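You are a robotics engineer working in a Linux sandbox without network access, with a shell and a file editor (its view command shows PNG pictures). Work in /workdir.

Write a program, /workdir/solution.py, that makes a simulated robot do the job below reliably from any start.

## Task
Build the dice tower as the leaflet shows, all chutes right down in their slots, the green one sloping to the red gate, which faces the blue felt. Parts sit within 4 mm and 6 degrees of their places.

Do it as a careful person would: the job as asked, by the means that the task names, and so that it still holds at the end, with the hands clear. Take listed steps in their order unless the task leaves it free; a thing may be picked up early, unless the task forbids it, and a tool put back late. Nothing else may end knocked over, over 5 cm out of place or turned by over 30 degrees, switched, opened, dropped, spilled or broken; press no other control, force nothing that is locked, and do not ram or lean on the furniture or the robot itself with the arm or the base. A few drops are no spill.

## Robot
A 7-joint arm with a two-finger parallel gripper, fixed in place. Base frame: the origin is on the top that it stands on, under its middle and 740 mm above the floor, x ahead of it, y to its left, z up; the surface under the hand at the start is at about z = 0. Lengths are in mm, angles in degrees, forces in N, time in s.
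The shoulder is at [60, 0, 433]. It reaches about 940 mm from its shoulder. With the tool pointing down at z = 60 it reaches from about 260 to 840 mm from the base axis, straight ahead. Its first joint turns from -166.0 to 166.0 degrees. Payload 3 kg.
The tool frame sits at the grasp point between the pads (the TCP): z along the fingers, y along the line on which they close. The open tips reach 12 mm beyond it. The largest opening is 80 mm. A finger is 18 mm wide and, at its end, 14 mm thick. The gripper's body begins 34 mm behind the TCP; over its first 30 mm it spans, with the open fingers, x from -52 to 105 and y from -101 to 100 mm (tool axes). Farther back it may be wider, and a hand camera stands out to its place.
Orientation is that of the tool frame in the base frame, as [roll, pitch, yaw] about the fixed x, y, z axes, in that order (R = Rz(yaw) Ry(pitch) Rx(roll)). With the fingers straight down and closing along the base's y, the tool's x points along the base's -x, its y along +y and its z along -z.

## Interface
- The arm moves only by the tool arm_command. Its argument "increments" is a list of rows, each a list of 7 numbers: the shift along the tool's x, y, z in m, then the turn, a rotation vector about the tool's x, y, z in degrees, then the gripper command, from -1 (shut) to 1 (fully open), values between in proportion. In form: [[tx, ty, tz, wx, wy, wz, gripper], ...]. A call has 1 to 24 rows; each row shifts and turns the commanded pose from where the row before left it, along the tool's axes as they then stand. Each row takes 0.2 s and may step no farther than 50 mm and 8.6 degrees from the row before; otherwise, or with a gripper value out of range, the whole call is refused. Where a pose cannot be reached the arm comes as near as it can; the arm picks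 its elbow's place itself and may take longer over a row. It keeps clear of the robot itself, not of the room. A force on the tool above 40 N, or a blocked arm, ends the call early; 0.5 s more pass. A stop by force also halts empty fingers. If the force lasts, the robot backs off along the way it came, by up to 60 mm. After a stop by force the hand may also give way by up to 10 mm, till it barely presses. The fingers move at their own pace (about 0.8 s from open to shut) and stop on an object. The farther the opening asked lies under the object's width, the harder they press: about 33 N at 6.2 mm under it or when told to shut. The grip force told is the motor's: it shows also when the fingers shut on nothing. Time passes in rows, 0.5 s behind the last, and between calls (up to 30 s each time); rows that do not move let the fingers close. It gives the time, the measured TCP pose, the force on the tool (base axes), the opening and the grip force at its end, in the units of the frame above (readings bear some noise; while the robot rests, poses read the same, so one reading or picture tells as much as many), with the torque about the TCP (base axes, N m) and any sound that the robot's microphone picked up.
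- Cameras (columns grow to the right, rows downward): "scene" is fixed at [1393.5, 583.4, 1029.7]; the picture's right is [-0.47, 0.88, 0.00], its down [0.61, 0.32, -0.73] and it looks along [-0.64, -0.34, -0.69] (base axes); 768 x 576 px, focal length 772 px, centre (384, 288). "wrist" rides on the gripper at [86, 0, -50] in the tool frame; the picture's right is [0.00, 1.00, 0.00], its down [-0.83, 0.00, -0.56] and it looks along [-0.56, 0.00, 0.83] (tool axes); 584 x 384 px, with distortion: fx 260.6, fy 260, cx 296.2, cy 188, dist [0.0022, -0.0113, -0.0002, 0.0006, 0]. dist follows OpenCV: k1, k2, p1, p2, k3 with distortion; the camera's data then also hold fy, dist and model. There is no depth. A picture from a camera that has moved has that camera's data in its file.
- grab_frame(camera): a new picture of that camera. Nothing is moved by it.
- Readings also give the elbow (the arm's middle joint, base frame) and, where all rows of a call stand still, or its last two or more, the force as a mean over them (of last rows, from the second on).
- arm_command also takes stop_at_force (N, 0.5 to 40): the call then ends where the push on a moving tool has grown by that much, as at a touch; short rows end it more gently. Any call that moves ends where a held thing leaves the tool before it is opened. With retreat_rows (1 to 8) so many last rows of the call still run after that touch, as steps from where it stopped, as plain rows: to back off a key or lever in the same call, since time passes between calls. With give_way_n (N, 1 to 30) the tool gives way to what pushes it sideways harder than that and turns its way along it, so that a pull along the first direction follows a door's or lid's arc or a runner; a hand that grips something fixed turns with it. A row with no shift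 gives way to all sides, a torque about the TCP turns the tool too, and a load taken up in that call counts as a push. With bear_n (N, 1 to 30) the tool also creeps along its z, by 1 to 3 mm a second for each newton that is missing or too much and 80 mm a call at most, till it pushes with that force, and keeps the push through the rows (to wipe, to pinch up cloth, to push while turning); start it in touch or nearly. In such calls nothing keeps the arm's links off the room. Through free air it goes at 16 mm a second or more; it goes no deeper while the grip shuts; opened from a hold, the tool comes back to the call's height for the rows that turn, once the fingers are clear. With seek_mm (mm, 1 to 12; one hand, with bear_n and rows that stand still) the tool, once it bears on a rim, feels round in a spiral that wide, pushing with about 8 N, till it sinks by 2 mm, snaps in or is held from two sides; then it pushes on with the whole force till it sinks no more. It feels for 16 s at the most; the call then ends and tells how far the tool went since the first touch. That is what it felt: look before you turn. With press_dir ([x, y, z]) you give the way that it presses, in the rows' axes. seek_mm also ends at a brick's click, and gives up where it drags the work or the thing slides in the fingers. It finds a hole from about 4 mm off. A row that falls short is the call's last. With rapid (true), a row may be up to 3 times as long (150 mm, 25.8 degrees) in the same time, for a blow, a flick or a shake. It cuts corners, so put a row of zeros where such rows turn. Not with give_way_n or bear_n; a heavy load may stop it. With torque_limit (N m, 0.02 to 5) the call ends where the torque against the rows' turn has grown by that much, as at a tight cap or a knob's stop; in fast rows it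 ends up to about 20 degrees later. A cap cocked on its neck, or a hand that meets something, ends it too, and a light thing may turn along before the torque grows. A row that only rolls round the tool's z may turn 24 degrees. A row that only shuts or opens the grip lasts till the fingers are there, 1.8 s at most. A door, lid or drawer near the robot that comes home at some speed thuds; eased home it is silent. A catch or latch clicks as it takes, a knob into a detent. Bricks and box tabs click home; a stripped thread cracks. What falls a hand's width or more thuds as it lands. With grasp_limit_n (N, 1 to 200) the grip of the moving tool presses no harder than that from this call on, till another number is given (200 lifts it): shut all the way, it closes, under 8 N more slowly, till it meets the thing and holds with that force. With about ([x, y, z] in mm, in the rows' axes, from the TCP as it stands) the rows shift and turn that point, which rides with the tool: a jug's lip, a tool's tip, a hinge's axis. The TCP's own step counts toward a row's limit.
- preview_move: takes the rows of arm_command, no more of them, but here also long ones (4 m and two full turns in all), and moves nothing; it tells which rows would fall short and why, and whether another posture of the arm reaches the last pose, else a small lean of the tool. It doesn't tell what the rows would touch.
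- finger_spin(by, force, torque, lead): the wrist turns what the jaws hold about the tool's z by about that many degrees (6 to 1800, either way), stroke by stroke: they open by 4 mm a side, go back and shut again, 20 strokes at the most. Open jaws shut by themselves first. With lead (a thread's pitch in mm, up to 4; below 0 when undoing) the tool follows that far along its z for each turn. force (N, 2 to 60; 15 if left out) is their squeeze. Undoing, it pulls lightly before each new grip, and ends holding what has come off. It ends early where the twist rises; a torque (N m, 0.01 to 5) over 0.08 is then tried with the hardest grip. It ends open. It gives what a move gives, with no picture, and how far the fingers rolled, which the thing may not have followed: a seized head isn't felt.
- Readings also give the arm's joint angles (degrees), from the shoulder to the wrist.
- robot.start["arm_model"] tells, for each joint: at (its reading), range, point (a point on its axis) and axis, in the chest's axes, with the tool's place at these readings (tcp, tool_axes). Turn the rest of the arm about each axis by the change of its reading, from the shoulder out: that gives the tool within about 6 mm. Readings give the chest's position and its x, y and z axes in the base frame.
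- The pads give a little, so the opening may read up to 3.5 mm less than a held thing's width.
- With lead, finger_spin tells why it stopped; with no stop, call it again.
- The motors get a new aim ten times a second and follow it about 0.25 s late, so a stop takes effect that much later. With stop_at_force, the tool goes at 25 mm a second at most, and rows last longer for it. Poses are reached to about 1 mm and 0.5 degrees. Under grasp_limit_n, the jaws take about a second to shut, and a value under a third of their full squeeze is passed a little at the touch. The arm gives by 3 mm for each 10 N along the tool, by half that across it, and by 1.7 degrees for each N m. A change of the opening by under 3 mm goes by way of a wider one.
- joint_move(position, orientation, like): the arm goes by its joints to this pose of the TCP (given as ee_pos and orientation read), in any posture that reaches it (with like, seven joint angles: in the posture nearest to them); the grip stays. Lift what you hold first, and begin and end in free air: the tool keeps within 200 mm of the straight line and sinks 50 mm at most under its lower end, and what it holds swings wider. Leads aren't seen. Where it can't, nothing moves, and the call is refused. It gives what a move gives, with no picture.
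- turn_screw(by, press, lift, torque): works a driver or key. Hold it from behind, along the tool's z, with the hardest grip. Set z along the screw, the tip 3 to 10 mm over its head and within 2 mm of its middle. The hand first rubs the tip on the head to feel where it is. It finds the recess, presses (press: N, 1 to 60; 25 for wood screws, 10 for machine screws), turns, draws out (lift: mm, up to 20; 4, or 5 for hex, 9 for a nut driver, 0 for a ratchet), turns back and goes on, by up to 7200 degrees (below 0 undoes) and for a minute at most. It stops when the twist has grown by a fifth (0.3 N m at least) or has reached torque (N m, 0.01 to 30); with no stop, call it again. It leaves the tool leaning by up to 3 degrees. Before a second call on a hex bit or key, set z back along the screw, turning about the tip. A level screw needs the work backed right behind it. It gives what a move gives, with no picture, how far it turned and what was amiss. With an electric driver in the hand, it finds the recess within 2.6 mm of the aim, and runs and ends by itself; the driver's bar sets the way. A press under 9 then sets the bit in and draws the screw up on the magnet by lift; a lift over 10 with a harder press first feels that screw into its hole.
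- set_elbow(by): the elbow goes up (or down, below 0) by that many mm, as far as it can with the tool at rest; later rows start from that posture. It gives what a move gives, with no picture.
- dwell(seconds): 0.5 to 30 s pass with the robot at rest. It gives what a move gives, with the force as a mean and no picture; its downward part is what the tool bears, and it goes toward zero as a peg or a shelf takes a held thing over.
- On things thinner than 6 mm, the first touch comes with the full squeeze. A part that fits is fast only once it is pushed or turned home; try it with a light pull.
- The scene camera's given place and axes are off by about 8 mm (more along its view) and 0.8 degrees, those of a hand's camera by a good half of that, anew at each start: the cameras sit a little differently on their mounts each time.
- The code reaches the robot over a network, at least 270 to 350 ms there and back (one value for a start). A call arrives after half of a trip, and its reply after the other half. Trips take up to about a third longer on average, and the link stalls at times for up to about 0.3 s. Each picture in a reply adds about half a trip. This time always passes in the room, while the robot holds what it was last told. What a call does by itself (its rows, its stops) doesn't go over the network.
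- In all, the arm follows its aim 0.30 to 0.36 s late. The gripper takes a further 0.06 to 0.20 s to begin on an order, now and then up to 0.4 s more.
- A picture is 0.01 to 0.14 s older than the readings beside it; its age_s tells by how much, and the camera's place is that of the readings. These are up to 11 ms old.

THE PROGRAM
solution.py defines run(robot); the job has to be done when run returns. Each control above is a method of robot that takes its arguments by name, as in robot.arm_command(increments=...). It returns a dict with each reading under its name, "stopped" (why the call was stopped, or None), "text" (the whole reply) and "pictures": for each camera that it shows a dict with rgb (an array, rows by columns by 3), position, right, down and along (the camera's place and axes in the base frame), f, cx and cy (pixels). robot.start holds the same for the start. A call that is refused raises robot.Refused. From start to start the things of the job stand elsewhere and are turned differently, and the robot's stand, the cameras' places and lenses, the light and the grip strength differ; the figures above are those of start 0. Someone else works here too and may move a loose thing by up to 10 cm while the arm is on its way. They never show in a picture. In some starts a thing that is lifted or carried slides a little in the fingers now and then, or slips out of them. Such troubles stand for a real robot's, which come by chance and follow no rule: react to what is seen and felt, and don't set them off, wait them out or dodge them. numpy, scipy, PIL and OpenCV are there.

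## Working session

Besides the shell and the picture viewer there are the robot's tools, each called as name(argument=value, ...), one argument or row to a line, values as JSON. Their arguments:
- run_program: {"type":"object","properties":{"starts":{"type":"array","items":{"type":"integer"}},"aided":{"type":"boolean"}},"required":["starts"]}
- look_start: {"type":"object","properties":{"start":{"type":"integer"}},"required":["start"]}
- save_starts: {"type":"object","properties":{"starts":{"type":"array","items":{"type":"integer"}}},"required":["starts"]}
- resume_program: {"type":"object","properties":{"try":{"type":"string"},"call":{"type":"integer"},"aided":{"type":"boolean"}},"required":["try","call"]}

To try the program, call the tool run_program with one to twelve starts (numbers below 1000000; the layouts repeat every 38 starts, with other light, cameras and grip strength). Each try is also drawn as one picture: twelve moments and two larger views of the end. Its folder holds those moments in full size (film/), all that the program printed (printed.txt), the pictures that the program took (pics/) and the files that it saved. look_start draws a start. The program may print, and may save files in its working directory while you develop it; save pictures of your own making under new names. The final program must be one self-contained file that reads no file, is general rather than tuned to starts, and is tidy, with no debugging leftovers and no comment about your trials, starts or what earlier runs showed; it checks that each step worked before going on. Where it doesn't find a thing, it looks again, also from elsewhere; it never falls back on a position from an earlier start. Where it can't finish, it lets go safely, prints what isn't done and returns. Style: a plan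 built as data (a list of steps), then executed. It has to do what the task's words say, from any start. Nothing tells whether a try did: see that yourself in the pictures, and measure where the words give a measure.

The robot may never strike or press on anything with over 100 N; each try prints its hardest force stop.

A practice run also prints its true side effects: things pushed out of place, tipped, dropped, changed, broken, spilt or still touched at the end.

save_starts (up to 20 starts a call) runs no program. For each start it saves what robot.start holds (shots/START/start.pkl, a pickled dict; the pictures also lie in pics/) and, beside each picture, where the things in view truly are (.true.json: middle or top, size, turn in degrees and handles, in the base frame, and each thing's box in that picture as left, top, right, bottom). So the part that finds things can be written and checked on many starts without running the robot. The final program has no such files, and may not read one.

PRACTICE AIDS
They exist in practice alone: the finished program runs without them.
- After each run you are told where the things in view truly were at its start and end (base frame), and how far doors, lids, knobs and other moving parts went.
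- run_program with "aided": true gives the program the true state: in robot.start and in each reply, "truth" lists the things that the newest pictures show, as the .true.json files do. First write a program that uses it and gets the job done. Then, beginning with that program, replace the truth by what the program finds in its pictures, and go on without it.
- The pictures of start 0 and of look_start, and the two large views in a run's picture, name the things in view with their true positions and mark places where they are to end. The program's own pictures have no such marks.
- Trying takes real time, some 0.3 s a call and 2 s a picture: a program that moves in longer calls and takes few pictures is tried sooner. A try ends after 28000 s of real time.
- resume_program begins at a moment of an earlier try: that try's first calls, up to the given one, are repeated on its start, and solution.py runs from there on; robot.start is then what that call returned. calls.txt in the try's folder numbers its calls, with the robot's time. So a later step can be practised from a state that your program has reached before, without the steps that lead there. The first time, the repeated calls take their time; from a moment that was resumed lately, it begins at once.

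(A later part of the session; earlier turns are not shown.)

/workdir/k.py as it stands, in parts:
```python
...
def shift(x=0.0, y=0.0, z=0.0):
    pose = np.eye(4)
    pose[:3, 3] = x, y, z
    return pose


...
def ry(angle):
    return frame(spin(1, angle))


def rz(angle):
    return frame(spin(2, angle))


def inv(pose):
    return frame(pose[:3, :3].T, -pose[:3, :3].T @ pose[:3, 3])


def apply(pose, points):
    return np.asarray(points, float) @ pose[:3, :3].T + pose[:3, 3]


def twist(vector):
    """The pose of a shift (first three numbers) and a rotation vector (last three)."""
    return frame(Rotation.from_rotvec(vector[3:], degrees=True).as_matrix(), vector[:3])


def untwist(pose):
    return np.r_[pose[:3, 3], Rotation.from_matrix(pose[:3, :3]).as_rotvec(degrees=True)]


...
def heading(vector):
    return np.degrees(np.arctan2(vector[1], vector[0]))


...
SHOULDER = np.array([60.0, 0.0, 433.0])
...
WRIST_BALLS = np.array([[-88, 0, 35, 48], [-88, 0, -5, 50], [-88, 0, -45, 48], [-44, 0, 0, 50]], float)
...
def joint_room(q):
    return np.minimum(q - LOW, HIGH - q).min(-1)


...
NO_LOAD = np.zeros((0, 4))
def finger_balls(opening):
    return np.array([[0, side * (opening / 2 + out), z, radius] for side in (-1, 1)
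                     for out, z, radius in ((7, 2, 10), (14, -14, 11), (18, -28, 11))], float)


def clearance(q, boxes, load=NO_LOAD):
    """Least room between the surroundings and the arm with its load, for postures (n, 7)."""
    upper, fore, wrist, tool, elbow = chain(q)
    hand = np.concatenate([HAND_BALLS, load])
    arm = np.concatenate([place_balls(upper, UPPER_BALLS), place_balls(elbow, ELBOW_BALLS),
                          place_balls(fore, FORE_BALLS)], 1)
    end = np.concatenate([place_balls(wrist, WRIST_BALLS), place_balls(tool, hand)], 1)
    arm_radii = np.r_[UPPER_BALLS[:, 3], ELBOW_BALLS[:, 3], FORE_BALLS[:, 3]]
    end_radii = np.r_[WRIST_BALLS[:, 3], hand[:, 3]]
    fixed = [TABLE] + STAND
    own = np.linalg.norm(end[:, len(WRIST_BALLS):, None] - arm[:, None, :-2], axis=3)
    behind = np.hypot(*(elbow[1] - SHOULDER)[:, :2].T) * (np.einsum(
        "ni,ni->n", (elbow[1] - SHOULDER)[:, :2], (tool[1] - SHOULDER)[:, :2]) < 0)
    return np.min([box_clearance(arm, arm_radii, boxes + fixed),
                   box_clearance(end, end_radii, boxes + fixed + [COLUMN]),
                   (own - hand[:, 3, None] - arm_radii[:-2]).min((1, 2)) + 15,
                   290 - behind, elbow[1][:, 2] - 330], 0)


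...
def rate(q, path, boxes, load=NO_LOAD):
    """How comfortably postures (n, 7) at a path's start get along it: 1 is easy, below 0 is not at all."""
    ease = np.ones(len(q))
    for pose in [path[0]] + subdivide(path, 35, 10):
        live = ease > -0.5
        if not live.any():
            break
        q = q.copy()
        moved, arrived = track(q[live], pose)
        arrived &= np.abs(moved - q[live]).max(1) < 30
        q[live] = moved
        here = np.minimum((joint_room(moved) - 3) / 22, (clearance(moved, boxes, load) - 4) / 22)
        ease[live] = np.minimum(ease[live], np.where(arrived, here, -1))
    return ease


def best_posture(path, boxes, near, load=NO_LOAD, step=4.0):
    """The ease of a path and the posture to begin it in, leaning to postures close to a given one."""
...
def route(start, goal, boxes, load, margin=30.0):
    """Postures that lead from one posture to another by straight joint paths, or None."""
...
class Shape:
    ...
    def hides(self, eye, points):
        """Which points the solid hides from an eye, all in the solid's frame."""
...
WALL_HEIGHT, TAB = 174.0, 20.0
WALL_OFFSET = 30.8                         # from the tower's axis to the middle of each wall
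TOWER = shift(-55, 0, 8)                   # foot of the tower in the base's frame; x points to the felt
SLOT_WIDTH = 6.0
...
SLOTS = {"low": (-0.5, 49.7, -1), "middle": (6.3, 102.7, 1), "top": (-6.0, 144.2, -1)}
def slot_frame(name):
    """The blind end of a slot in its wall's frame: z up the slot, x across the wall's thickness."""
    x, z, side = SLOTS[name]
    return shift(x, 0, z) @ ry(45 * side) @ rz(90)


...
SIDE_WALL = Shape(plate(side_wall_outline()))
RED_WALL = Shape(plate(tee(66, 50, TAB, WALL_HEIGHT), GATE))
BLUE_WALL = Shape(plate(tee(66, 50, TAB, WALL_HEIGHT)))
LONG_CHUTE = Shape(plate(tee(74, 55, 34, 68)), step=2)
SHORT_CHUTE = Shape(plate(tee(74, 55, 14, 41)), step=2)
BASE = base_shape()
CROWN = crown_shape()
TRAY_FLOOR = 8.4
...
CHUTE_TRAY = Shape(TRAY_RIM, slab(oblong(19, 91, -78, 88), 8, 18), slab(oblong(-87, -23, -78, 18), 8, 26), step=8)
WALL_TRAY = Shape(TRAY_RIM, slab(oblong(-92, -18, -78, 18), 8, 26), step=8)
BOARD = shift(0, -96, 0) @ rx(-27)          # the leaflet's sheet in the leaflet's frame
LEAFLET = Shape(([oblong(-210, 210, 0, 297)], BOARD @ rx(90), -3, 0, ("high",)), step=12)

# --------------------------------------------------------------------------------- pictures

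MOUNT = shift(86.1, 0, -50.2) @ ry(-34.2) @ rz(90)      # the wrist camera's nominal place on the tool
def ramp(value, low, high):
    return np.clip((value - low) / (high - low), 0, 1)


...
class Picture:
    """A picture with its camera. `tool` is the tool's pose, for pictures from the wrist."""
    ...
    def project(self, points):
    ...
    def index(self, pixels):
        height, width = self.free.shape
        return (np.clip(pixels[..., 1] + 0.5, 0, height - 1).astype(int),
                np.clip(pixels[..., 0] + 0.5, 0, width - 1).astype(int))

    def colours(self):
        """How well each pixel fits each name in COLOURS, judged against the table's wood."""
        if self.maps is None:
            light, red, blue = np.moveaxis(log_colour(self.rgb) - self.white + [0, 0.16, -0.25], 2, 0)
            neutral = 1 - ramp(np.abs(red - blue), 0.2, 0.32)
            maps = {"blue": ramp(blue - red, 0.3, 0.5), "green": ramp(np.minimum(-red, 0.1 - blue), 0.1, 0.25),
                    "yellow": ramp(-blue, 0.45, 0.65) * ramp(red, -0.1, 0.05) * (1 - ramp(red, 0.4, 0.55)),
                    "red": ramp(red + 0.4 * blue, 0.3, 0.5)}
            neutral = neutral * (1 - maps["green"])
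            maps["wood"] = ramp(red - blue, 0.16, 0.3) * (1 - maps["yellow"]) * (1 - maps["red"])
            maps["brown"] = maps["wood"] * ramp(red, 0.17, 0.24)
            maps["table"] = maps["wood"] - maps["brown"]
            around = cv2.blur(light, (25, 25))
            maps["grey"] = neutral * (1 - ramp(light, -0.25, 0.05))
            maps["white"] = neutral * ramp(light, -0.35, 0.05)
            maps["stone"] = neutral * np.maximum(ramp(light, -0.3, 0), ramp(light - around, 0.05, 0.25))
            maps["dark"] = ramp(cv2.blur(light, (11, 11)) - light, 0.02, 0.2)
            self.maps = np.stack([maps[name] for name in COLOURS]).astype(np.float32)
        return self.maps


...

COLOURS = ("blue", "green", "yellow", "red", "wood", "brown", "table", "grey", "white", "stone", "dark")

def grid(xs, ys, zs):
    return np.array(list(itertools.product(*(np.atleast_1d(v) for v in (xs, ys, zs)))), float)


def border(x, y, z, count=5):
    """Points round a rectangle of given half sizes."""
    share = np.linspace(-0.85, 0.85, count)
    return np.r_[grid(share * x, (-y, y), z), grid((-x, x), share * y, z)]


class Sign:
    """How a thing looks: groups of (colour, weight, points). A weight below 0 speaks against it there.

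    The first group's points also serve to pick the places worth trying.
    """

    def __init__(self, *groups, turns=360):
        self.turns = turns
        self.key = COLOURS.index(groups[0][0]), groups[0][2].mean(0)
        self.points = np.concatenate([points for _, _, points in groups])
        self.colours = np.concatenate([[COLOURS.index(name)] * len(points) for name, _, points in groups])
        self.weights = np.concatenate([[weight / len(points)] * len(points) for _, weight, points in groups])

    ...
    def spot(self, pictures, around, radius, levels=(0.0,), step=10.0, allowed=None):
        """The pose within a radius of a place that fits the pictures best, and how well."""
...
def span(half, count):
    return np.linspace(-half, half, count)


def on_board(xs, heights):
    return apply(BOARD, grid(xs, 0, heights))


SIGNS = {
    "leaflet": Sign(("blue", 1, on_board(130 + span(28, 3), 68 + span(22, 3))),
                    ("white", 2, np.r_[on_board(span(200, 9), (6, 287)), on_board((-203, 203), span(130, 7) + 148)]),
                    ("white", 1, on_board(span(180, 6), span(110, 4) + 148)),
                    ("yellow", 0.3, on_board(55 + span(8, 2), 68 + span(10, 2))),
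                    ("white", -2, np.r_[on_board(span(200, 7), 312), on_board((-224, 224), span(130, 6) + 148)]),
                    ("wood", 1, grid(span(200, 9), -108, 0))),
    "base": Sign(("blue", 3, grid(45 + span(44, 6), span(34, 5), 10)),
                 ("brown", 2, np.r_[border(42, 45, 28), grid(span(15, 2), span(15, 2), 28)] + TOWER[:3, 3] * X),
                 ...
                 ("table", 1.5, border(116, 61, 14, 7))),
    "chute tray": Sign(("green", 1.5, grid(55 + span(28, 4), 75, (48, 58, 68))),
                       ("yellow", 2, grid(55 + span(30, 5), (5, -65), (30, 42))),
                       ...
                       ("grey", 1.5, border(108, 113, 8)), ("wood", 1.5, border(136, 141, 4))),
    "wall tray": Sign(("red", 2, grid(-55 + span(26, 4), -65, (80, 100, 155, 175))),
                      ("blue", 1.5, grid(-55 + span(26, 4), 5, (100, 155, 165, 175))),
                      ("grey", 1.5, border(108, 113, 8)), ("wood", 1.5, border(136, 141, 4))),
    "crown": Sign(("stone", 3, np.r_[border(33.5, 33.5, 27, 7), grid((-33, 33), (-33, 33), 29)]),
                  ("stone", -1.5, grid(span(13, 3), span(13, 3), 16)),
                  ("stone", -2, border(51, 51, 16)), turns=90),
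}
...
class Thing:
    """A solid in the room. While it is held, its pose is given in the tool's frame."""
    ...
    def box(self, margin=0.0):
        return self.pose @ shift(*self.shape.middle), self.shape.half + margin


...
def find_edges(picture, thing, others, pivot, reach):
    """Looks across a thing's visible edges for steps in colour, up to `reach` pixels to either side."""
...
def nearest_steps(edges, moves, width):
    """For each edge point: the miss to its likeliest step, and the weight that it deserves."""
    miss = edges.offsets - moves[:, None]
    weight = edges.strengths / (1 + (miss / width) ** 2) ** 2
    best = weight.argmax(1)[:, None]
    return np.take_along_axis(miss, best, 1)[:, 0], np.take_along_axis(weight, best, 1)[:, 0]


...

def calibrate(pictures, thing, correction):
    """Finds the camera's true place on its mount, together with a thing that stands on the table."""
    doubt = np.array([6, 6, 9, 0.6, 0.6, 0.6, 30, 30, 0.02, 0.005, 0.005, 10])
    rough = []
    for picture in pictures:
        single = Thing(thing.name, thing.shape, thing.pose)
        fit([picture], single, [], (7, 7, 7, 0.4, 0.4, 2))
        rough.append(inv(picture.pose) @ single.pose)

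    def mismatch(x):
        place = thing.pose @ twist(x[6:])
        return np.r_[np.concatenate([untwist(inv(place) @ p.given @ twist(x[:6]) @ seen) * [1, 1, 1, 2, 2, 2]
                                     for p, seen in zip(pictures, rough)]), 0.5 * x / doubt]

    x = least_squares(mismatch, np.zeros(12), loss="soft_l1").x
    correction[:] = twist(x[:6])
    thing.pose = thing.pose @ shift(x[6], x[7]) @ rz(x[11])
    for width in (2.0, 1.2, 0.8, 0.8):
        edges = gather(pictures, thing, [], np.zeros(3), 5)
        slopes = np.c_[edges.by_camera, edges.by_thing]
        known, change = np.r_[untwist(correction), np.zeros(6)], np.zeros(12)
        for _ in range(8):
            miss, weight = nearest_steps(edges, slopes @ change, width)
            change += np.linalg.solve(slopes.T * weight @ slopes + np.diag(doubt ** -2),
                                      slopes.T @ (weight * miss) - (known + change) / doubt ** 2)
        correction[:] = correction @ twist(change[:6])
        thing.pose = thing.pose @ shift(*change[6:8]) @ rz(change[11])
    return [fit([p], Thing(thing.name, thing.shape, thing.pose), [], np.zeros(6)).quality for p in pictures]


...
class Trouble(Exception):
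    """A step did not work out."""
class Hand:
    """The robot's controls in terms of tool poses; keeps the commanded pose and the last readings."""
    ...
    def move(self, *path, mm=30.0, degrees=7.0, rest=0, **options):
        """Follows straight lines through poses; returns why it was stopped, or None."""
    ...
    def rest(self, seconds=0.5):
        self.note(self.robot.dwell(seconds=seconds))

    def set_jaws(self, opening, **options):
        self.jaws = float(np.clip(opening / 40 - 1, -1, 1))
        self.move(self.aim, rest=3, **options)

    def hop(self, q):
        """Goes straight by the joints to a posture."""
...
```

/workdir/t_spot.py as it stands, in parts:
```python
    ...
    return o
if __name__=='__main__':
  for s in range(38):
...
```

```bash
cd /workdir; python3 - <<'E'
s=open('src/e_vision.py').read()
s=s.replace('''    The first group's points also serve to pick the places worth trying.
''','''    The first point of the first group also serves to pick the places worth trying.
''').replace("groups[0][2].mean(0)","groups[0][2][0]")
s=s.replace('''("blue", 1, on_board(130 + span(28, 3), 68 + span(22, 3)))''','''("blue", 1, on_board((130, 102, 158), (68, 46, 90)))''')
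s=s.replace('''("blue", 3, grid(45 + span(44, 6), span(34, 5), 10))''','''("blue", 3, grid((45, 1, 23, 67, 89), (0, -34, -17, 17, 34), 10))''')
s=s.replace('''grid(55 + span(28, 4), 75, (48, 58, 68))''','''grid((55, 27, 41, 69, 83), 75, (58, 48, 68))''')
s=s.replace('''grid(-55 + span(26, 4), -65, (80, 100, 155, 175))''','''grid((-55, -81, -29), -65, (100, 80, 155, 175))''')
s=s.replace('''np.r_[border(33.5, 33.5, 27, 7), grid((-33, 33), (-33, 33), 29)]),''','''np.r_[grid(33.5, 0, 27), border(33.5, 33.5, 27, 7), grid((-33, 33), (-33, 33), 29)]),''')
s=s.replace('''("stone", -2, border(51, 51, 16)), turns=90)''','''("stone", -2, border(51, 51, 16)), ("ground", 1, border(58, 58, 8)), turns=90)''')
s=s.replace('"stone", "dark")','"stone", "dark", "ground")')
s=s.replace('''            self.maps = np.stack''','''            maps["ground"] = np.maximum(maps["wood"], maps["grey"] * ramp(blue - red, 0.02, 0.08))
            self.maps = np.stack''')
open('src/e_vision.py','w').write(s)
s=open('src/c_plan.py').read()
s=s.replace('''def clearance(q, boxes, load=NO_LOAD):
    """Least room between the surroundings and the arm with its load, for postures (n, 7)."""''','''def clearance(q, boxes, load=NO_LOAD, hand_credit=0.0):
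    """Least room between the surroundings and the arm with its load, for postures (n, 7)."""''')
s=s.replace("end_radii = np.r_[WRIST_BALLS[:, 3], hand[:, 3]]","end_radii = np.r_[WRIST_BALLS[:, 3], hand[:, 3] - hand_credit]")
s=s.replace("here = np.minimum((joint_room(moved) - 3) / 22, (clearance(moved, boxes, load) - 4) / 22)","here = np.minimum((joint_room(moved) - 3) / 22, (clearance(moved, boxes, load, 8) - 10) / 20)")
open('src/c_plan.py','w').write(s)
E
cat > src/g_build.py <<'E'
# ---------------------------------------------------------------------------------- building

SHAPES = {"base": BASE, "leaflet": LEAFLET, "chute tray": CHUTE_TRAY, "wall tray": WALL_TRAY, "crown": CROWN,
          "first side wall": SIDE_WALL, "second side wall": SIDE_WALL, "green chute": LONG_CHUTE,
          "first yellow chute": SHORT_CHUTE, "second yellow chute": SHORT_CHUTE,
          "red wall": RED_WALL, "blue wall": BLUE_WALL}
# The tray that a plate comes on, and its slot in that tray's rack.
RACKS = {"first side wall": ("chute tray", -55, -65), "second side wall": ("chute tray", -55, 5),
         "green chute": ("chute tray", 55, 75), "first yellow chute": ("chute tray", 55, 5),
         "second yellow chute": ("chute tray", 55, -65),
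         "red wall": ("wall tray", -55, -65), "blue wall": ("wall tray", -55, 5)}
SIDE_WALLS = ("first side wall", "second side wall")
DOWN = ry(180)


def up(mm):
    return shift(0, 0, mm)


def viewpoint(target, azimuth, elevation, distance):
    """The tool pose from which the wrist camera looks at a point."""
    return shift(*target) @ rz(azimuth) @ ry(90 + elevation) @ rz(90) @ up(-distance) @ inv(MOUNT)


def covering_balls(shape, pose):
    radius = max(10.0, shape.half.min())
    axes = [middle + span(max(half - radius / 2, 0), int(np.ceil(half / radius)))
            if half > radius else middle for middle, half in zip(shape.middle, shape.half)]
    centres = apply(pose, grid(*axes))
    return np.c_[centres, np.full(len(centres), radius)]


class Builder:
    """Knows where the things are, and has one method for each kind of step."""

    def __init__(self, robot):
        self.hand = Hand(robot)
        self.things = {name: Thing(name, shape) for name, shape in SHAPES.items()}
        self.correction = {"wrist": np.eye(4), "scene": np.eye(4)}
        self.white = {}
        self.margin = 25.0
        self.racked = set(RACKS)
        self.built = []

    # ---- what is where

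    @property
    def tower(self):
        return self.things["base"].pose @ TOWER

    @property
    def others(self):
        return [thing for thing in self.things.values() if thing.pose is not None]

    def boxes(self, without=()):
        out = []
        for thing in self.others:
            if thing.held or thing.name in without:
                continue
            if thing.shape is LEAFLET:
                out.append((thing.pose @ BOARD @ shift(0, 60, 148), np.array([210, 60, 150]) + self.margin + 3))
            elif thing.shape in (CHUTE_TRAY, WALL_TRAY):
                out.append((thing.pose @ up(6), np.array([125, 130, 6]) + self.margin))
                out.append((thing.pose @ shift(-55, -30, 13), np.array([37, 48, 13]) + self.margin))
            else:
                out.append(thing.box(self.margin))
        return out

    def load(self):
        held = [covering_balls(thing.shape, thing.pose) for thing in self.others if thing.held]
        return np.concatenate([finger_balls(self.hand.opening)] + held)

    def set_pose(self, name, pose):
        """Notes a thing's new place, and that of all that stands in it."""
        thing = self.things[name]
        for part, (tray, x, y) in RACKS.items():
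            if tray == name and part in self.racked:
                self.things[part].pose = pose @ shift(x, y, TRAY_FLOOR)
        if name == "base":
            for part in self.built:
                self.things[part].pose = pose @ inv(thing.pose) @ self.things[part].pose
        thing.pose = pose

    # ---- moving and looking

    def go(self, q, boxes=None):
        boxes = self.boxes() if boxes is None else boxes
        for margin in (35.0, 20.0, 10.0):
            postures_on_way = route(self.hand.q, q, boxes, self.load(), margin)
            if postures_on_way:
                for posture in postures_on_way:
                    self.hand.hop(posture)
                return
        raise Trouble("no free way for the arm")

    def picture(self, camera="wrist", data=None):
        data = data or self.hand.robot.grab_frame(camera=camera)["pictures"][camera]
        picture = Picture(data, self.correction[camera], self.hand.q, self.hand.opening, camera == "wrist",
                          self.white.get(camera))
        return picture

    def look(self, target, azimuths, elevations, distances, thing=None):
        """Takes a wrist picture of a point from the handiest of the given views; earlier ones are preferred."""
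        boxes, load, options = self.boxes(), self.load(), []
        for (i, azimuth), (j, elevation), (k, distance) in itertools.product(
                enumerate(azimuths), enumerate(elevations), enumerate(distances)):
            pose = viewpoint(target, azimuth, elevation, distance)
            ease, q = best_posture([pose], boxes, self.hand.q, load, step=7.0)
            if ease <= 0.3:
                continue
            worth = min(ease, 0.8) - np.linalg.norm(q - self.hand.q) / 900 - 0.01 * i - 0.06 * j - 0.12 * k
            if thing is not None:
                points, eye = apply(thing.pose, thing.shape.points[::7]), (pose @ MOUNT)[:3, 3]
                hidden = np.zeros(len(points), bool)
                for other in self.others:
                    if other is not thing and not other.held:
                        hidden |= other.shape.hides(apply(inv(other.pose), eye), apply(inv(other.pose), points))
                worth -= 1.5 * hidden.mean()
            options.append((worth, q))
        if not options:
            raise Trouble("no place to look from")
        self.go(max(options, key=lambda option: option[0])[1])
        self.hand.rest()
        return self.picture()

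    def outward(self, point, *turns):
        return [heading(np.asarray(point)[:3] - SHOULDER) + turn for turn in turns]

    def overview(self, point, turns=(0, 45, -45, 90, -90)):
        return self.look(point, self.outward(point, *turns), (75, 62, 50), (400, 470, 340))

    def settle(self, pose, point=(0, 0, 0), within=0.3, tries=3):
        """Takes out what the joints' friction leaves of a point's error; returns the shift that it took."""
        for _ in range(tries):
            error = apply(pose, point) - apply(self.hand.pose, point)
            if np.linalg.norm(error) < within:
                break
            self.hand.move(shift(*0.8 * error) @ self.hand.aim, rest=2)

    # ---- finding the kit

    def survey(self):
        hand = self.hand
        pictures = [self.picture("scene", hand.robot.start["pictures"]["scene"])]
        self.white["scene"] = pictures[0].white
        eye, along = pictures[0].pose[:3, 3], pictures[0].pose[:3, 2]
        middle = eye - along * eye[2] / along[2]
        hand.move(up(max(0, 440 - hand.aim[2, 3])) @ hand.aim)
        anything = [(up(140), np.array([3000.0, 3000, 140]))]
        area = middle + grid(span(480, 17), span(480, 17), (0, 160))
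        parked = []
        for azimuth in self.outward(middle, 0, 35, -35, 70, -70):
            pose = shift(*SHOULDER[:2]) @ rz(azimuth) @ shift(300, 0, 640) @ DOWN
            ease, q = best_posture([pose], anything, hand.q)
            if ease > 0:
                test = Picture(hand.robot.start["pictures"]["scene"], np.eye(4), q, 80, False, self.white["scene"])
                parked.append((test.free[test.index(test.project(area))].mean(), q))
        parked.sort(key=lambda option: -option[0])
        wanted = {"leaflet": 0.7, "base": 0.75, "chute tray": 0.75, "wall tray": 0.75}
        for _, q in parked:
            self.go(q, anything)
            pictures.append(self.picture("scene"))
            for name, enough in list(wanted.items()):
                pose, quality = SIGNS[name].spot(pictures, middle, 700)
                trace("spot", name, quality)
                if quality > enough:
                    self.set_pose(name, pose)
                    del wanted[name]
                self.mask_leaflet(pictures)
            if not wanted:
                break
        else:
            raise Trouble("cannot find the " + " and the ".join(wanted))
        self.scene_pictures = pictures

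    def mask_leaflet(self, pictures):
        """Keeps the leaflet's drawings from being taken for the parts that they show."""
        pose = self.things["leaflet"].pose
        for picture in pictures if pose is not None else ():
            corners = apply(pose, on_board(span(210, 9), span(148, 7) + 148))
            ahead = (corners - picture.pose[:3, 3]) @ picture.pose[:3, 2] > 30
            if ahead.sum() > 2:
                cv2.fillConvexPoly(picture.free, cv2.convexHull(picture.project(corners[ahead]).astype(np.int32)), 0)

    def locate(self, name):
        """Finds a thing near its last known place from above, and measures it roughly."""
        thing = self.things[name]
        pictures = []
        for turns in ((0, 45, -45, 90, -90), (70, 110, 140), (-70, -110, -140)):
            centre = apply(thing.pose, thing.shape.middle)
            pictures.append(self.overview(centre, turns))
            self.white.setdefault("wrist", pictures[0].white)
            if name != "leaflet":
                self.mask_leaflet(pictures[-1:])
            levels = (TRAY_FLOOR, 0) if name == "crown" else (0,)
            pose, quality = SIGNS[name].spot(pictures, centre, 200, levels, step=7.0)
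            trace("spot", name, quality)
            if quality > 0.7:
                found = Thing(name, thing.shape, pose)
                fit(pictures, found, [], (5, 5, 0, 0, 0, 2.5))
                self.set_pose(name, found.pose)
                return
        raise Trouble(f"cannot find the {name}")

    def calibrate_camera(self):
        base = self.things["base"]
        rough = base.pose
        self.locate("base")
        pictures = []
        target = apply(base.pose, (-25, 0, 28))
        for turns, elevations in (((0, 20, -20), (85, 75)), ((80, 100, 60), (60, 70)), ((-80, -100, -60), (60, 70)),
                                  ((0, 25, -25), (42, 50))):
            pictures.append(self.look(target, self.outward(target, *turns), elevations, (165, 200, 240)))
        quality = calibrate(pictures, base, self.correction["wrist"])
        trace("calibrate", quality, untwist(self.correction["wrist"]))
        if min(quality) < 0.35:
            raise Trouble("the pictures of the base do not agree")
        offset = shift(*(base.pose - rough)[:3, 3])
        for name in ("leaflet", "chute tray", "wall tray"):
            self.set_pose(name, offset @ self.things[name].pose)
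        self.margin = 12.0
        for name in ("chute tray", "leaflet", "wall tray"):
            self.locate(name)
        self.margin = 2.0

    # ---- picking

    def measure_plate(self, part):
        """Measures a plate in its rack, and tells which way round a side wall stands."""
        height = part.shape.half[2] * 2
        yaw = heading(part.pose[:3, 0])
        picture = self.look(apply(part.pose, (0, 0, height * 0.62)), [yaw + a for a in (55, 125, -55, -125, 80, -100, 100, -80)],
                            (42, 52), (190, 230) if height > 100 else (140, 180), part)
        results = []
        for turn in (0, 180) if part.shape is SIDE_WALL else (0,):
            trial = Thing(part.name, part.shape, part.pose @ rz(turn))
            results.append((fit([picture], trial, [o for o in self.others if o is not part],
                                (3, 3, 0.1, 0.2, 0.1, 1.5)).quality, trial.pose))
        quality, pose = max(results, key=lambda result: result[0])
        if quality < 0.3:
            raise Trouble(f"the {part.name} is not in its rack")
        part.pose = pose
        return picture

    def choose_grip(self, part, grips, place_paths, without):
        """Of grips (tool poses in the part's frame, with a cost), the one that suits both picking and placing."""
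        pick_boxes, place_boxes = self.boxes([part.name]), self.boxes([part.name, *without])
        options = []
        for grip, cost in grips:
            at = part.pose @ grip
            ease, q = best_posture([up(45) @ at, at], pick_boxes, self.hand.q, finger_balls(34))
            if ease <= 0 or (options and ease - cost < max(o[0] for o in options) - 0.1):
                continue
            placing = max(best_posture([pose @ grip for pose in path], place_boxes, q, finger_balls(12))[0]
                          for path in place_paths)
            if placing > 0:
                options.append((min(ease, placing) + 0.1 * max(ease, placing) - cost, grip, q, ease, placing))
        if not options:
            raise Trouble(f"no grip on the {part.name} is within reach")
        best = max(options, key=lambda option: option[0])
        trace("grip", part.name, untwist(best[1] @ DOWN), best[3:], best[2])
        return best[1], best[2]

    def pick(self, part, picture, grip, q, thickness=5.0):
        hand = self.hand
        self.go(q)
        hand.set_jaws(thickness + 29)
        pictures = [picture, self.picture()]
        if fit(pictures[1:], Thing(part.name, part.shape, part.pose), [o for o in self.others if o is not part],
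               (0.7, 0.7, 0.1, 0.2, 0.1, 0.5)).quality < 0.25:
            raise Trouble(f"the {part.name} has moved")
        fit(pictures, part, self.others, (0.7, 0.7, 0.1, 0.2, 0.1, 0.5))
        at = part.pose @ grip
        if hand.move(up(14) @ at, mm=12) or hand.move(at, mm=4, rest=2, stop_at_force=8):
            hand.move(up(45) @ at, mm=12)
            raise Trouble(f"the fingers met something at the {part.name}")
        self.settle(at, within=0.5, tries=2)
        hand.set_jaws(0)
        hand.rest()
        trace("closed", hand.opening, hand.reply["gripper_force"], hand.force)
        picture = self.picture()
        part.pose, part.held = inv(picture.tool) @ part.pose, True
        self.racked.discard(part.name)
        trace("in hand", untwist(part.pose @ grip))
        part.pose = self.squared(part.pose, grip)
        self.measure_held(part, picture)
        stop = hand.move(up(22) @ hand.aim, mm=5, stop_at_force=15) or hand.move(up(23) @ hand.aim, mm=12, rest=2)
        trace("lifted", stop, hand.opening, hand.force)
        self.measure_held(part, self.picture())

    @staticmethod
    def squared(pose, grip):
        """A held part's pose without what the flat pads rule out: it can only slide and turn between them."""
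        slip = untwist(pose @ grip) * [1, 0, 1, 0, 1, 0]
        return twist(slip) @ inv(grip)

    def measure_held(self, part, picture):
        pivot = inv(part.pose)[:3, 3]
        trial = Thing(part.name, part.shape, part.pose)
        trial.held = True
        return fit([picture], trial, [], (3, 0.3, 4, 0.3, 3, 0.3), pivot)

    # ---- placing

    def measure_base(self, pictures):
        base = self.things["base"]
        found = Thing("base", BASE, base.pose)
        result = fit(pictures, found, [o for o in self.others if o is not base], (1.5, 1.5, 0, 0, 0, 0.7), TOWER[:3, 3])
        if result.quality < 0.3:
            raise Trouble("the base has moved")
        self.set_pose("base", found.pose)

    def release(self, part, opening=16.0):
        self.hand.set_jaws(opening)
        part.pose, part.held = self.hand.pose @ part.pose, False

    def stand_wall(self, name, seat, outside):
        """Stands a wall in its slot in the base; `seat` is its place in the tower, `outside` the way out from there."""
        hand, part = self.hand, self.things[name]
        picture = self.measure_plate(part)
        seats = [seat] if part.shape is SIDE_WALL else [seat, seat @ rz(180)]
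        aside = shift(*np.array(outside) * (25 if len(self.built) > 1 else 0), 0)

        def way(place):
            return [self.tower @ pose @ place for pose in (aside @ up(TAB + 25), up(TAB + 8), np.eye(4), up(45))]

        grips = [(up(WALL_HEIGHT - 10 - abs(tilt) / 10) @ rz(turn) @ ry(tilt) @ DOWN, abs(tilt) / 100)
                 for tilt in (0, 10, -10, 20, -20, 30, -30, 40, -40) for turn in (0, 180)]
        grip, q = self.choose_grip(part, grips, [way(place) for place in seats], self.built)
        self.pick(part, picture, grip, q)

        options = [(*best_posture([pose @ inv(part.pose) for pose in way(place)], self.boxes(self.built), hand.q,
                                  finger_balls(12)), place) for place in seats]
        ease, q, seat = max(options, key=lambda option: option[0])
        self.go(q)
        hand.rest()
        picture = self.picture()
        self.measure_base([picture])
        self.measure_held(part, picture)
        tool = self.tower @ seat @ inv(part.pose)
        foot = part.pose[:3, 3]
        hand.move(up(TAB + 14) @ tool, up(TAB + 4) @ tool, mm=5, rest=2)
        picture = self.picture()
        self.measure_base([picture])
        self.measure_held(part, picture)
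        tool = self.tower @ seat @ inv(part.pose)
        error = (apply(tool, foot) - apply(picture.tool, foot)) * [1, 1, 0]
        trace("above", error, (apply(tool, foot) - apply(hand.pose, foot)))
        stop = hand.move(shift(*error) @ up(-2) @ hand.aim, shift(*error) @ up(-TAB - 5) @ hand.aim, mm=1.0, rest=1, stop_at_force=5)
        hand.rest()
        trace("down", stop, untwist(inv(self.tower @ seat) @ hand.pose @ part.pose), hand.force, hand.torque)
        self.picture()
        self.release(part)
        self.built.append(name)
        hand.move(up(45) @ hand.aim, mm=10, rest=2)
        picture = self.picture()
        self.measure_base([picture])
        part.pose = self.tower @ seat
        fit([picture], part, self.others, (0.3, 0.3, 0.3, 1.2, 0.3, 0.5))

    def slide_chute(self, name, slot):
        """Slides a chute down its pair of sloping slots; the end of the hand passes between the side walls."""
        hand, part = self.hand, self.things[name]
        height = part.shape.half[2] * 2
        nose = 34 if part.shape is LONG_CHUTE else 14
        depth = (28 - SLOTS[slot][2] * SLOTS[slot][0]) * np.sqrt(2) + SLOT_WIDTH / 2
        picture = self.measure_plate(part)

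        def seat(turn):
            return self.tower @ slot_frame(slot) @ rz(turn) @ up(-nose)

        def way(turn):
            return [seat(turn) @ up(out) for out in (nose + depth + 50, 0)]

        grips = [(up(height - 8) @ rz(turn) @ DOWN, 0) for turn in (0, 180)]
        grip, q = self.choose_grip(part, grips, [way(0), way(180)], self.built)
        self.pick(part, picture, grip, q)
        options = [(*best_posture([pose @ inv(part.pose) for pose in way(turn)], self.boxes(self.built), hand.q,
                                  finger_balls(12)), turn) for turn in (0, 180)]
        ease, q, turn = max(options, key=lambda option: option[0])
        trace("slide", ease, q)
        self.go(q)
        hand.rest()
        bias = np.zeros(3)
        for out in (nose + depth + 50, nose + depth + 5, nose + 4, 0.5):
            if out < nose + depth + 50:
                goal = seat(turn) @ up(out) @ inv(part.pose)
                stop = hand.move(shift(*bias) @ goal, mm=8 if out > nose + depth else 1.5, rest=2, stop_at_force=5)
                hand.rest()
            picture = self.picture()
            self.measure_held(part, picture)
            for wall in SIDE_WALLS:
                fit([picture], self.things[wall], self.others, (0.7, 0.7, 0.1, 0.5, 0.1, 0.5))
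            miss = untwist(inv(seat(turn) @ up(out)) @ picture.tool @ part.pose)
            trace("at", out, miss, hand.force, hand.reply["stopped"],
                  [untwist(inv(self.tower) @ self.things[wall].pose) for wall in SIDE_WALLS])
            if out < nose + depth + 50:
                bias = bias - seat(turn)[:3, :3] @ (miss[:3] * [1, 1, 0])
        self.release(part, 14)
        self.built.append(name)
        self.picture()
        hand.move(hand.aim @ up(-70), mm=8, rest=2)
        picture = self.picture()
        fit([picture], part, self.others, (0.7, 0.7, 2, 1, 1, 1))
        hand.move(hand.aim @ up(-40), mm=15)


Step = namedtuple("Step", "title action arguments")

PLAN = [
    Step("find the kit", Builder.survey, ()),
    Step("measure the camera's mount", Builder.calibrate_camera, ()),
    Step("stand the first side wall", Builder.stand_wall, ("first side wall", shift(0, WALL_OFFSET), (0, 1))),
    Step("stand the second side wall", Builder.stand_wall, ("second side wall", shift(0, -WALL_OFFSET), (0, -1))),
    Step("slide in the green chute", Builder.slide_chute, ("green chute", "low")),
    Step("slide in the middle chute", Builder.slide_chute, ("first yellow chute", "middle")),
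    Step("slide in the top chute", Builder.slide_chute, ("second yellow chute", "top")),
    Step("stand the red gate wall", Builder.stand_wall, ("red wall", shift(WALL_OFFSET) @ rz(90), (1, 0))),
    Step("stand the blue wall", Builder.stand_wall, ("blue wall", shift(-WALL_OFFSET) @ rz(90), (-1, 0))),
]


def run(robot):
    builder = Builder(robot)
    for step in PLAN:
        step.action(builder, *step.arguments)
E
cat > dev_tail.py <<'E'


# ======== dev wrapper ========
import pickle, base64, os, sys, time as _time, traceback
np.set_printoptions(precision=2, suppress=True, linewidth=250)
_S = dict(calls=0, pics=0, fits=0, B=None)
def _fmt(a):
    if isinstance(a, (float, np.floating)): return f"{a:.2f}"
    if isinstance(a, (list, tuple)): return "[" + " ".join(_fmt(x) for x in a) + "]"
    return str(a)
def trace(*a):
    with open("trace.txt", "a") as f: f.write(f"[{_S['calls']}] " + " ".join(_fmt(x) for x in a) + "\n")
class _Count:
    def __init__(s, r): s._r = r; s.start = r.start; s.Refused = r.Refused
    def __getattr__(s, n):
        f = getattr(s._r, n)
        def g(**k):
            _S['calls'] += 1
            r = f(**k)
            if r.get('stopped'): trace('STOP', n, r['stopped'][:110])
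            for key in r:
                if 'sound' in key or 'micro' in key or 'heard' in key: trace('SOUND', key, r[key])
            return r
        return g
_pic0 = Builder.picture
def _pic(self, camera="wrist", data=None):
    d = data or self.hand.robot.grab_frame(camera=camera)["pictures"][camera]
    p = _pic0(self, camera, d); p.n = _S['pics'] = _S['pics'] + 1
    trace('pic', p.n, camera)
    pickle.dump(dict(data={k: v for k, v in d.items() if k != 'rgb'}, png=cv2.imencode('.png', np.asarray(d['rgb']))[1], camera=camera, q=self.hand.q, opening=self.hand.opening, corr=self.correction[camera].copy(), white=p.white,
                     things={n: (t.pose, t.held) for n, t in self.things.items()}, pose=self.hand.pose), open(f"p{p.n:03d}.pkl", "wb"))
    return p
Builder.picture = _pic
_fit0 = fit
def fit(pictures, thing, others, doubt, pivot=(0, 0, 0), **k):
    before = thing.pose
    r = _fit0(pictures, thing, others, doubt, pivot, **k)
    _S['fits'] += 1
    trace('  fit', _S['fits'], thing.name, 'held' if thing.held else '', 'pics', [getattr(p, 'n', 0) for p in pictures], f"q {r.quality:.2f} n {r.count}", r.moved, r.spread)
    with open("fits.pkl", "ab") as f:
        pickle.dump(dict(id=_S['fits'], name=thing.name, held=thing.held, before=before, after=thing.pose, pics=[getattr(p, 'n', 0) for p in pictures], corr=pictures[0].correction.copy(), doubt=doubt, pivot=pivot, others=[(o.name, o.pose, o.held) for o in others if o is not thing]), f)
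    return r
def _state(B):
    d = {k: v for k, v in B.__dict__.items() if k not in ('hand', 'things', 'scene_pictures')}
    return dict(d=d, things={n: {k: v for k, v in t.__dict__.items() if k != 'shape'} for n, t in B.things.items()}, aim=B.hand.aim, jaws=B.hand.jaws, calls=_S['calls'], pics=_S['pics'], fits=_S['fits'])
def _wrap(i, step):
    def action(B, *a):
        if _RESUME is not None and i < _RESUME['step']: return
        if _RESUME is not None and not _S.get('loaded'):
            _S['loaded'] = True
            B.__dict__.update(_RESUME['d'])
            for n, v in _RESUME['things'].items(): B.things[n].__dict__.update(v)
            B.hand.aim, B.hand.jaws = _RESUME['aim'], _RESUME['jaws']
            _S.update(calls=_RESUME['calls'], pics=_RESUME['pics'], fits=_RESUME['fits'])
        if i > _LAST: return
        if not os.path.exists(f"ck{i}.pkl"):
            B.hand.rest()
            pickle.dump(dict(_state(B), step=i), open(f"ck{i}.pkl", "wb"))
        trace('==== step', i, step.title, 't', B.hand.reply['time'], 'cpu', _time.process_time())
        try: return step.action(B, *a)
        except Exception as e:
            trace('TROUBLE', repr(e) if isinstance(e, Trouble) else traceback.format_exc()); raise
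    return step._replace(action=action)
PLAN = [_wrap(i, s) for i, s in enumerate(PLAN)]
_run0 = run
def run(robot): _run0(_Count(robot))
E
cat > dev.py <<'E'
"""dev.py [last step] [run folder, step to resume]"""
import sys,glob,base64,pickle
src=''.join(open(f).read() for f in sorted(glob.glob('/workdir/src/[a-z]_*.py')))
open('/workdir/k.py','w').write(src+'\ndef trace(*a): pass\n')
last=int(sys.argv[1]) if len(sys.argv)>1 else 99
tail=open('/workdir/dev_tail.py').read()+f'\n_LAST={last}\n'
if len(sys.argv)>3:
    d=glob.glob(f'/workdir/runs/{sys.argv[2]}*')[0]; raw=open(f'{d}/ck{sys.argv[3]}.pkl','rb').read()
    tail+=f'_RESUME=pickle.loads(base64.b64decode({base64.b64encode(raw)!r}))\n'
    print('resume',d,'call',pickle.loads(raw)['calls'])
else: tail+='_RESUME=None\n'
open('/workdir/solution.py','w').write(src+tail)
compile(src+tail,'s','exec')
E
cat > show.py <<'E'
"""show.py run f12 p7 ... : overlays of fits / plain pictures"""
import sys,glob,pickle
from k import *
def rundir(r): return glob.glob(f'/workdir/runs/{r}*')[0]
def getpic(d,n,corr=None):
    x=pickle.load(open(f'{d}/p{n:03d}.pkl','rb')); data=dict(x['data'],rgb=cv2.imdecode(x['png'],1))
    p=Picture(data,x['corr'] if corr is None else corr,x['q'],x['opening'],x['camera']=='wrist',x['white']); p.x=x; p.n=n; return p
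def getfits(d):
    out={}
    with open(f'{d}/fits.pkl','rb') as f:
        while True:
            try: x=pickle.load(f); out[x['id']]=x
            except EOFError: return out
def mk(name,pose,held):
    t=Thing(name,SHAPES[name],pose); t.held=held; return t
def draw(p,things=(),others=(),S=1.6,gamma=.75):
    im=cv2.resize((255*(p.rgb[:,:,::-1]/255)**gamma).astype(np.uint8),None,fx=S,fy=S,interpolation=cv2.INTER_CUBIC)
    for t in things:
        e=find_edges(p,t,list(others),np.zeros(3),3)
        if e is None: continue
        miss,w=nearest_steps(e,np.zeros(len(e.pixels)),.8)
        for u,m,ww in zip(e.pixels,miss,w):
            cv2.circle(im,tuple(np.round(((u+.5)*S-.5)*8).astype(int).tolist()),7,(0,255,0) if ww>.25 else (255,0,255),-1,cv2.LINE_AA,3)
    if p.tool is not None: im=im[::-1,::-1].copy()
    else: im=cv2.resize(im,(int(584*S),int(384*S)))
    cv2.putText(im,str(p.n),(5,25),0,.8,(0,255,255),2)
    return im
def tile(ims,name='v/a.jpg',cols=None):
    cols=cols or (1 if len(ims)==1 else 2 if len(ims)<=4 else 3)
    ims=ims+[np.zeros_like(ims[0])]*(-len(ims)%cols)
    cv2.imwrite('/workdir/'+name,np.vstack([np.hstack(ims[i:i+cols]) for i in range(0,len(ims),cols)]))
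if __name__=='__main__':
    d=rundir(sys.argv[1]); ims=[]; S=1.4 if len(sys.argv)<=6 else 1.0
    for a in sys.argv[2:]:
        if a[0]=='f':
            F=getfits(d); fs=[F[int(i)] for i in a[1:].split(',')]; f=fs[0]
            ims.append(draw(getpic(d,f['pics'][-1],f['corr']),[mk(g['name'],g['after'],g['held']) for g in fs],[mk(*o) for o in f['others'] if o[0] not in [g['name'] for g in fs]],S))
        else: ims.append(draw(getpic(d,int(a[1:])),S=S))
    tile(ims)
E
python3 dev.py 4
```

```text
(no output)
```

run_program(
  starts=[24],
)

```text
start 24: the program ran to its end; ended at 296 s after 137 calls; force stops 0; side effects: none; picture: runs/008_start24/film.png
truly, at the start (base frame, mm): tower base middle [564.0, 113.0, 14.0], turned 120.0 degrees; long chute middle [336.0, -7.0, 42.0], turned 50.0 degrees; short chute middle [390.0, -52.0, 29.0], turned 50.0 degrees; short chute middle [443.0, -97.0, 29.0], turned 50.0 degrees; slotted side wall middle [372.0, -182.0, 95.0], turned 50.0 degrees; slotted side wall middle [319.0, -136.0, 95.0], turned -130.0 degrees; blue end wall middle [726.0, 327.0, 95.0], turned 43.0 degrees; red gate wall middle [774.0, 276.0, 95.0], turned 43.0 degrees; tower crown middle [824.0, 373.0, 23.0], turned 73.0 degrees; dice tower leaflet middle [307.0, 333.0, 133.0], turned 54.0 degrees
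truly, at the end (base frame, mm): tower base middle [564.0, 114.0, 14.0], turned 120.0 degrees; long chute middle [593.0, 65.0, 58.0], turned 30.0 degrees; short chute middle [390.0, -51.0, 29.0], turned 51.0 degrees; slotted side wall middle [565.0, 51.0, 96.0], turned 120.0 degrees; slotted side wall middle [619.0, 82.0, 96.0], turned 120.0 degrees; blue end wall middle [726.0, 327.0, 95.0], turned 43.0 degrees; red gate wall middle [774.0, 276.0, 95.0], turned 43.0 degrees; tower crown middle [824.0, 373.0, 23.0], turned 73.0 degrees; tower chute tray middle [359.0, -97.0, 13.0], turned 51.0 degrees; tower wall tray middle [770.0, 361.0, 13.0], turned 43.0 degrees
```

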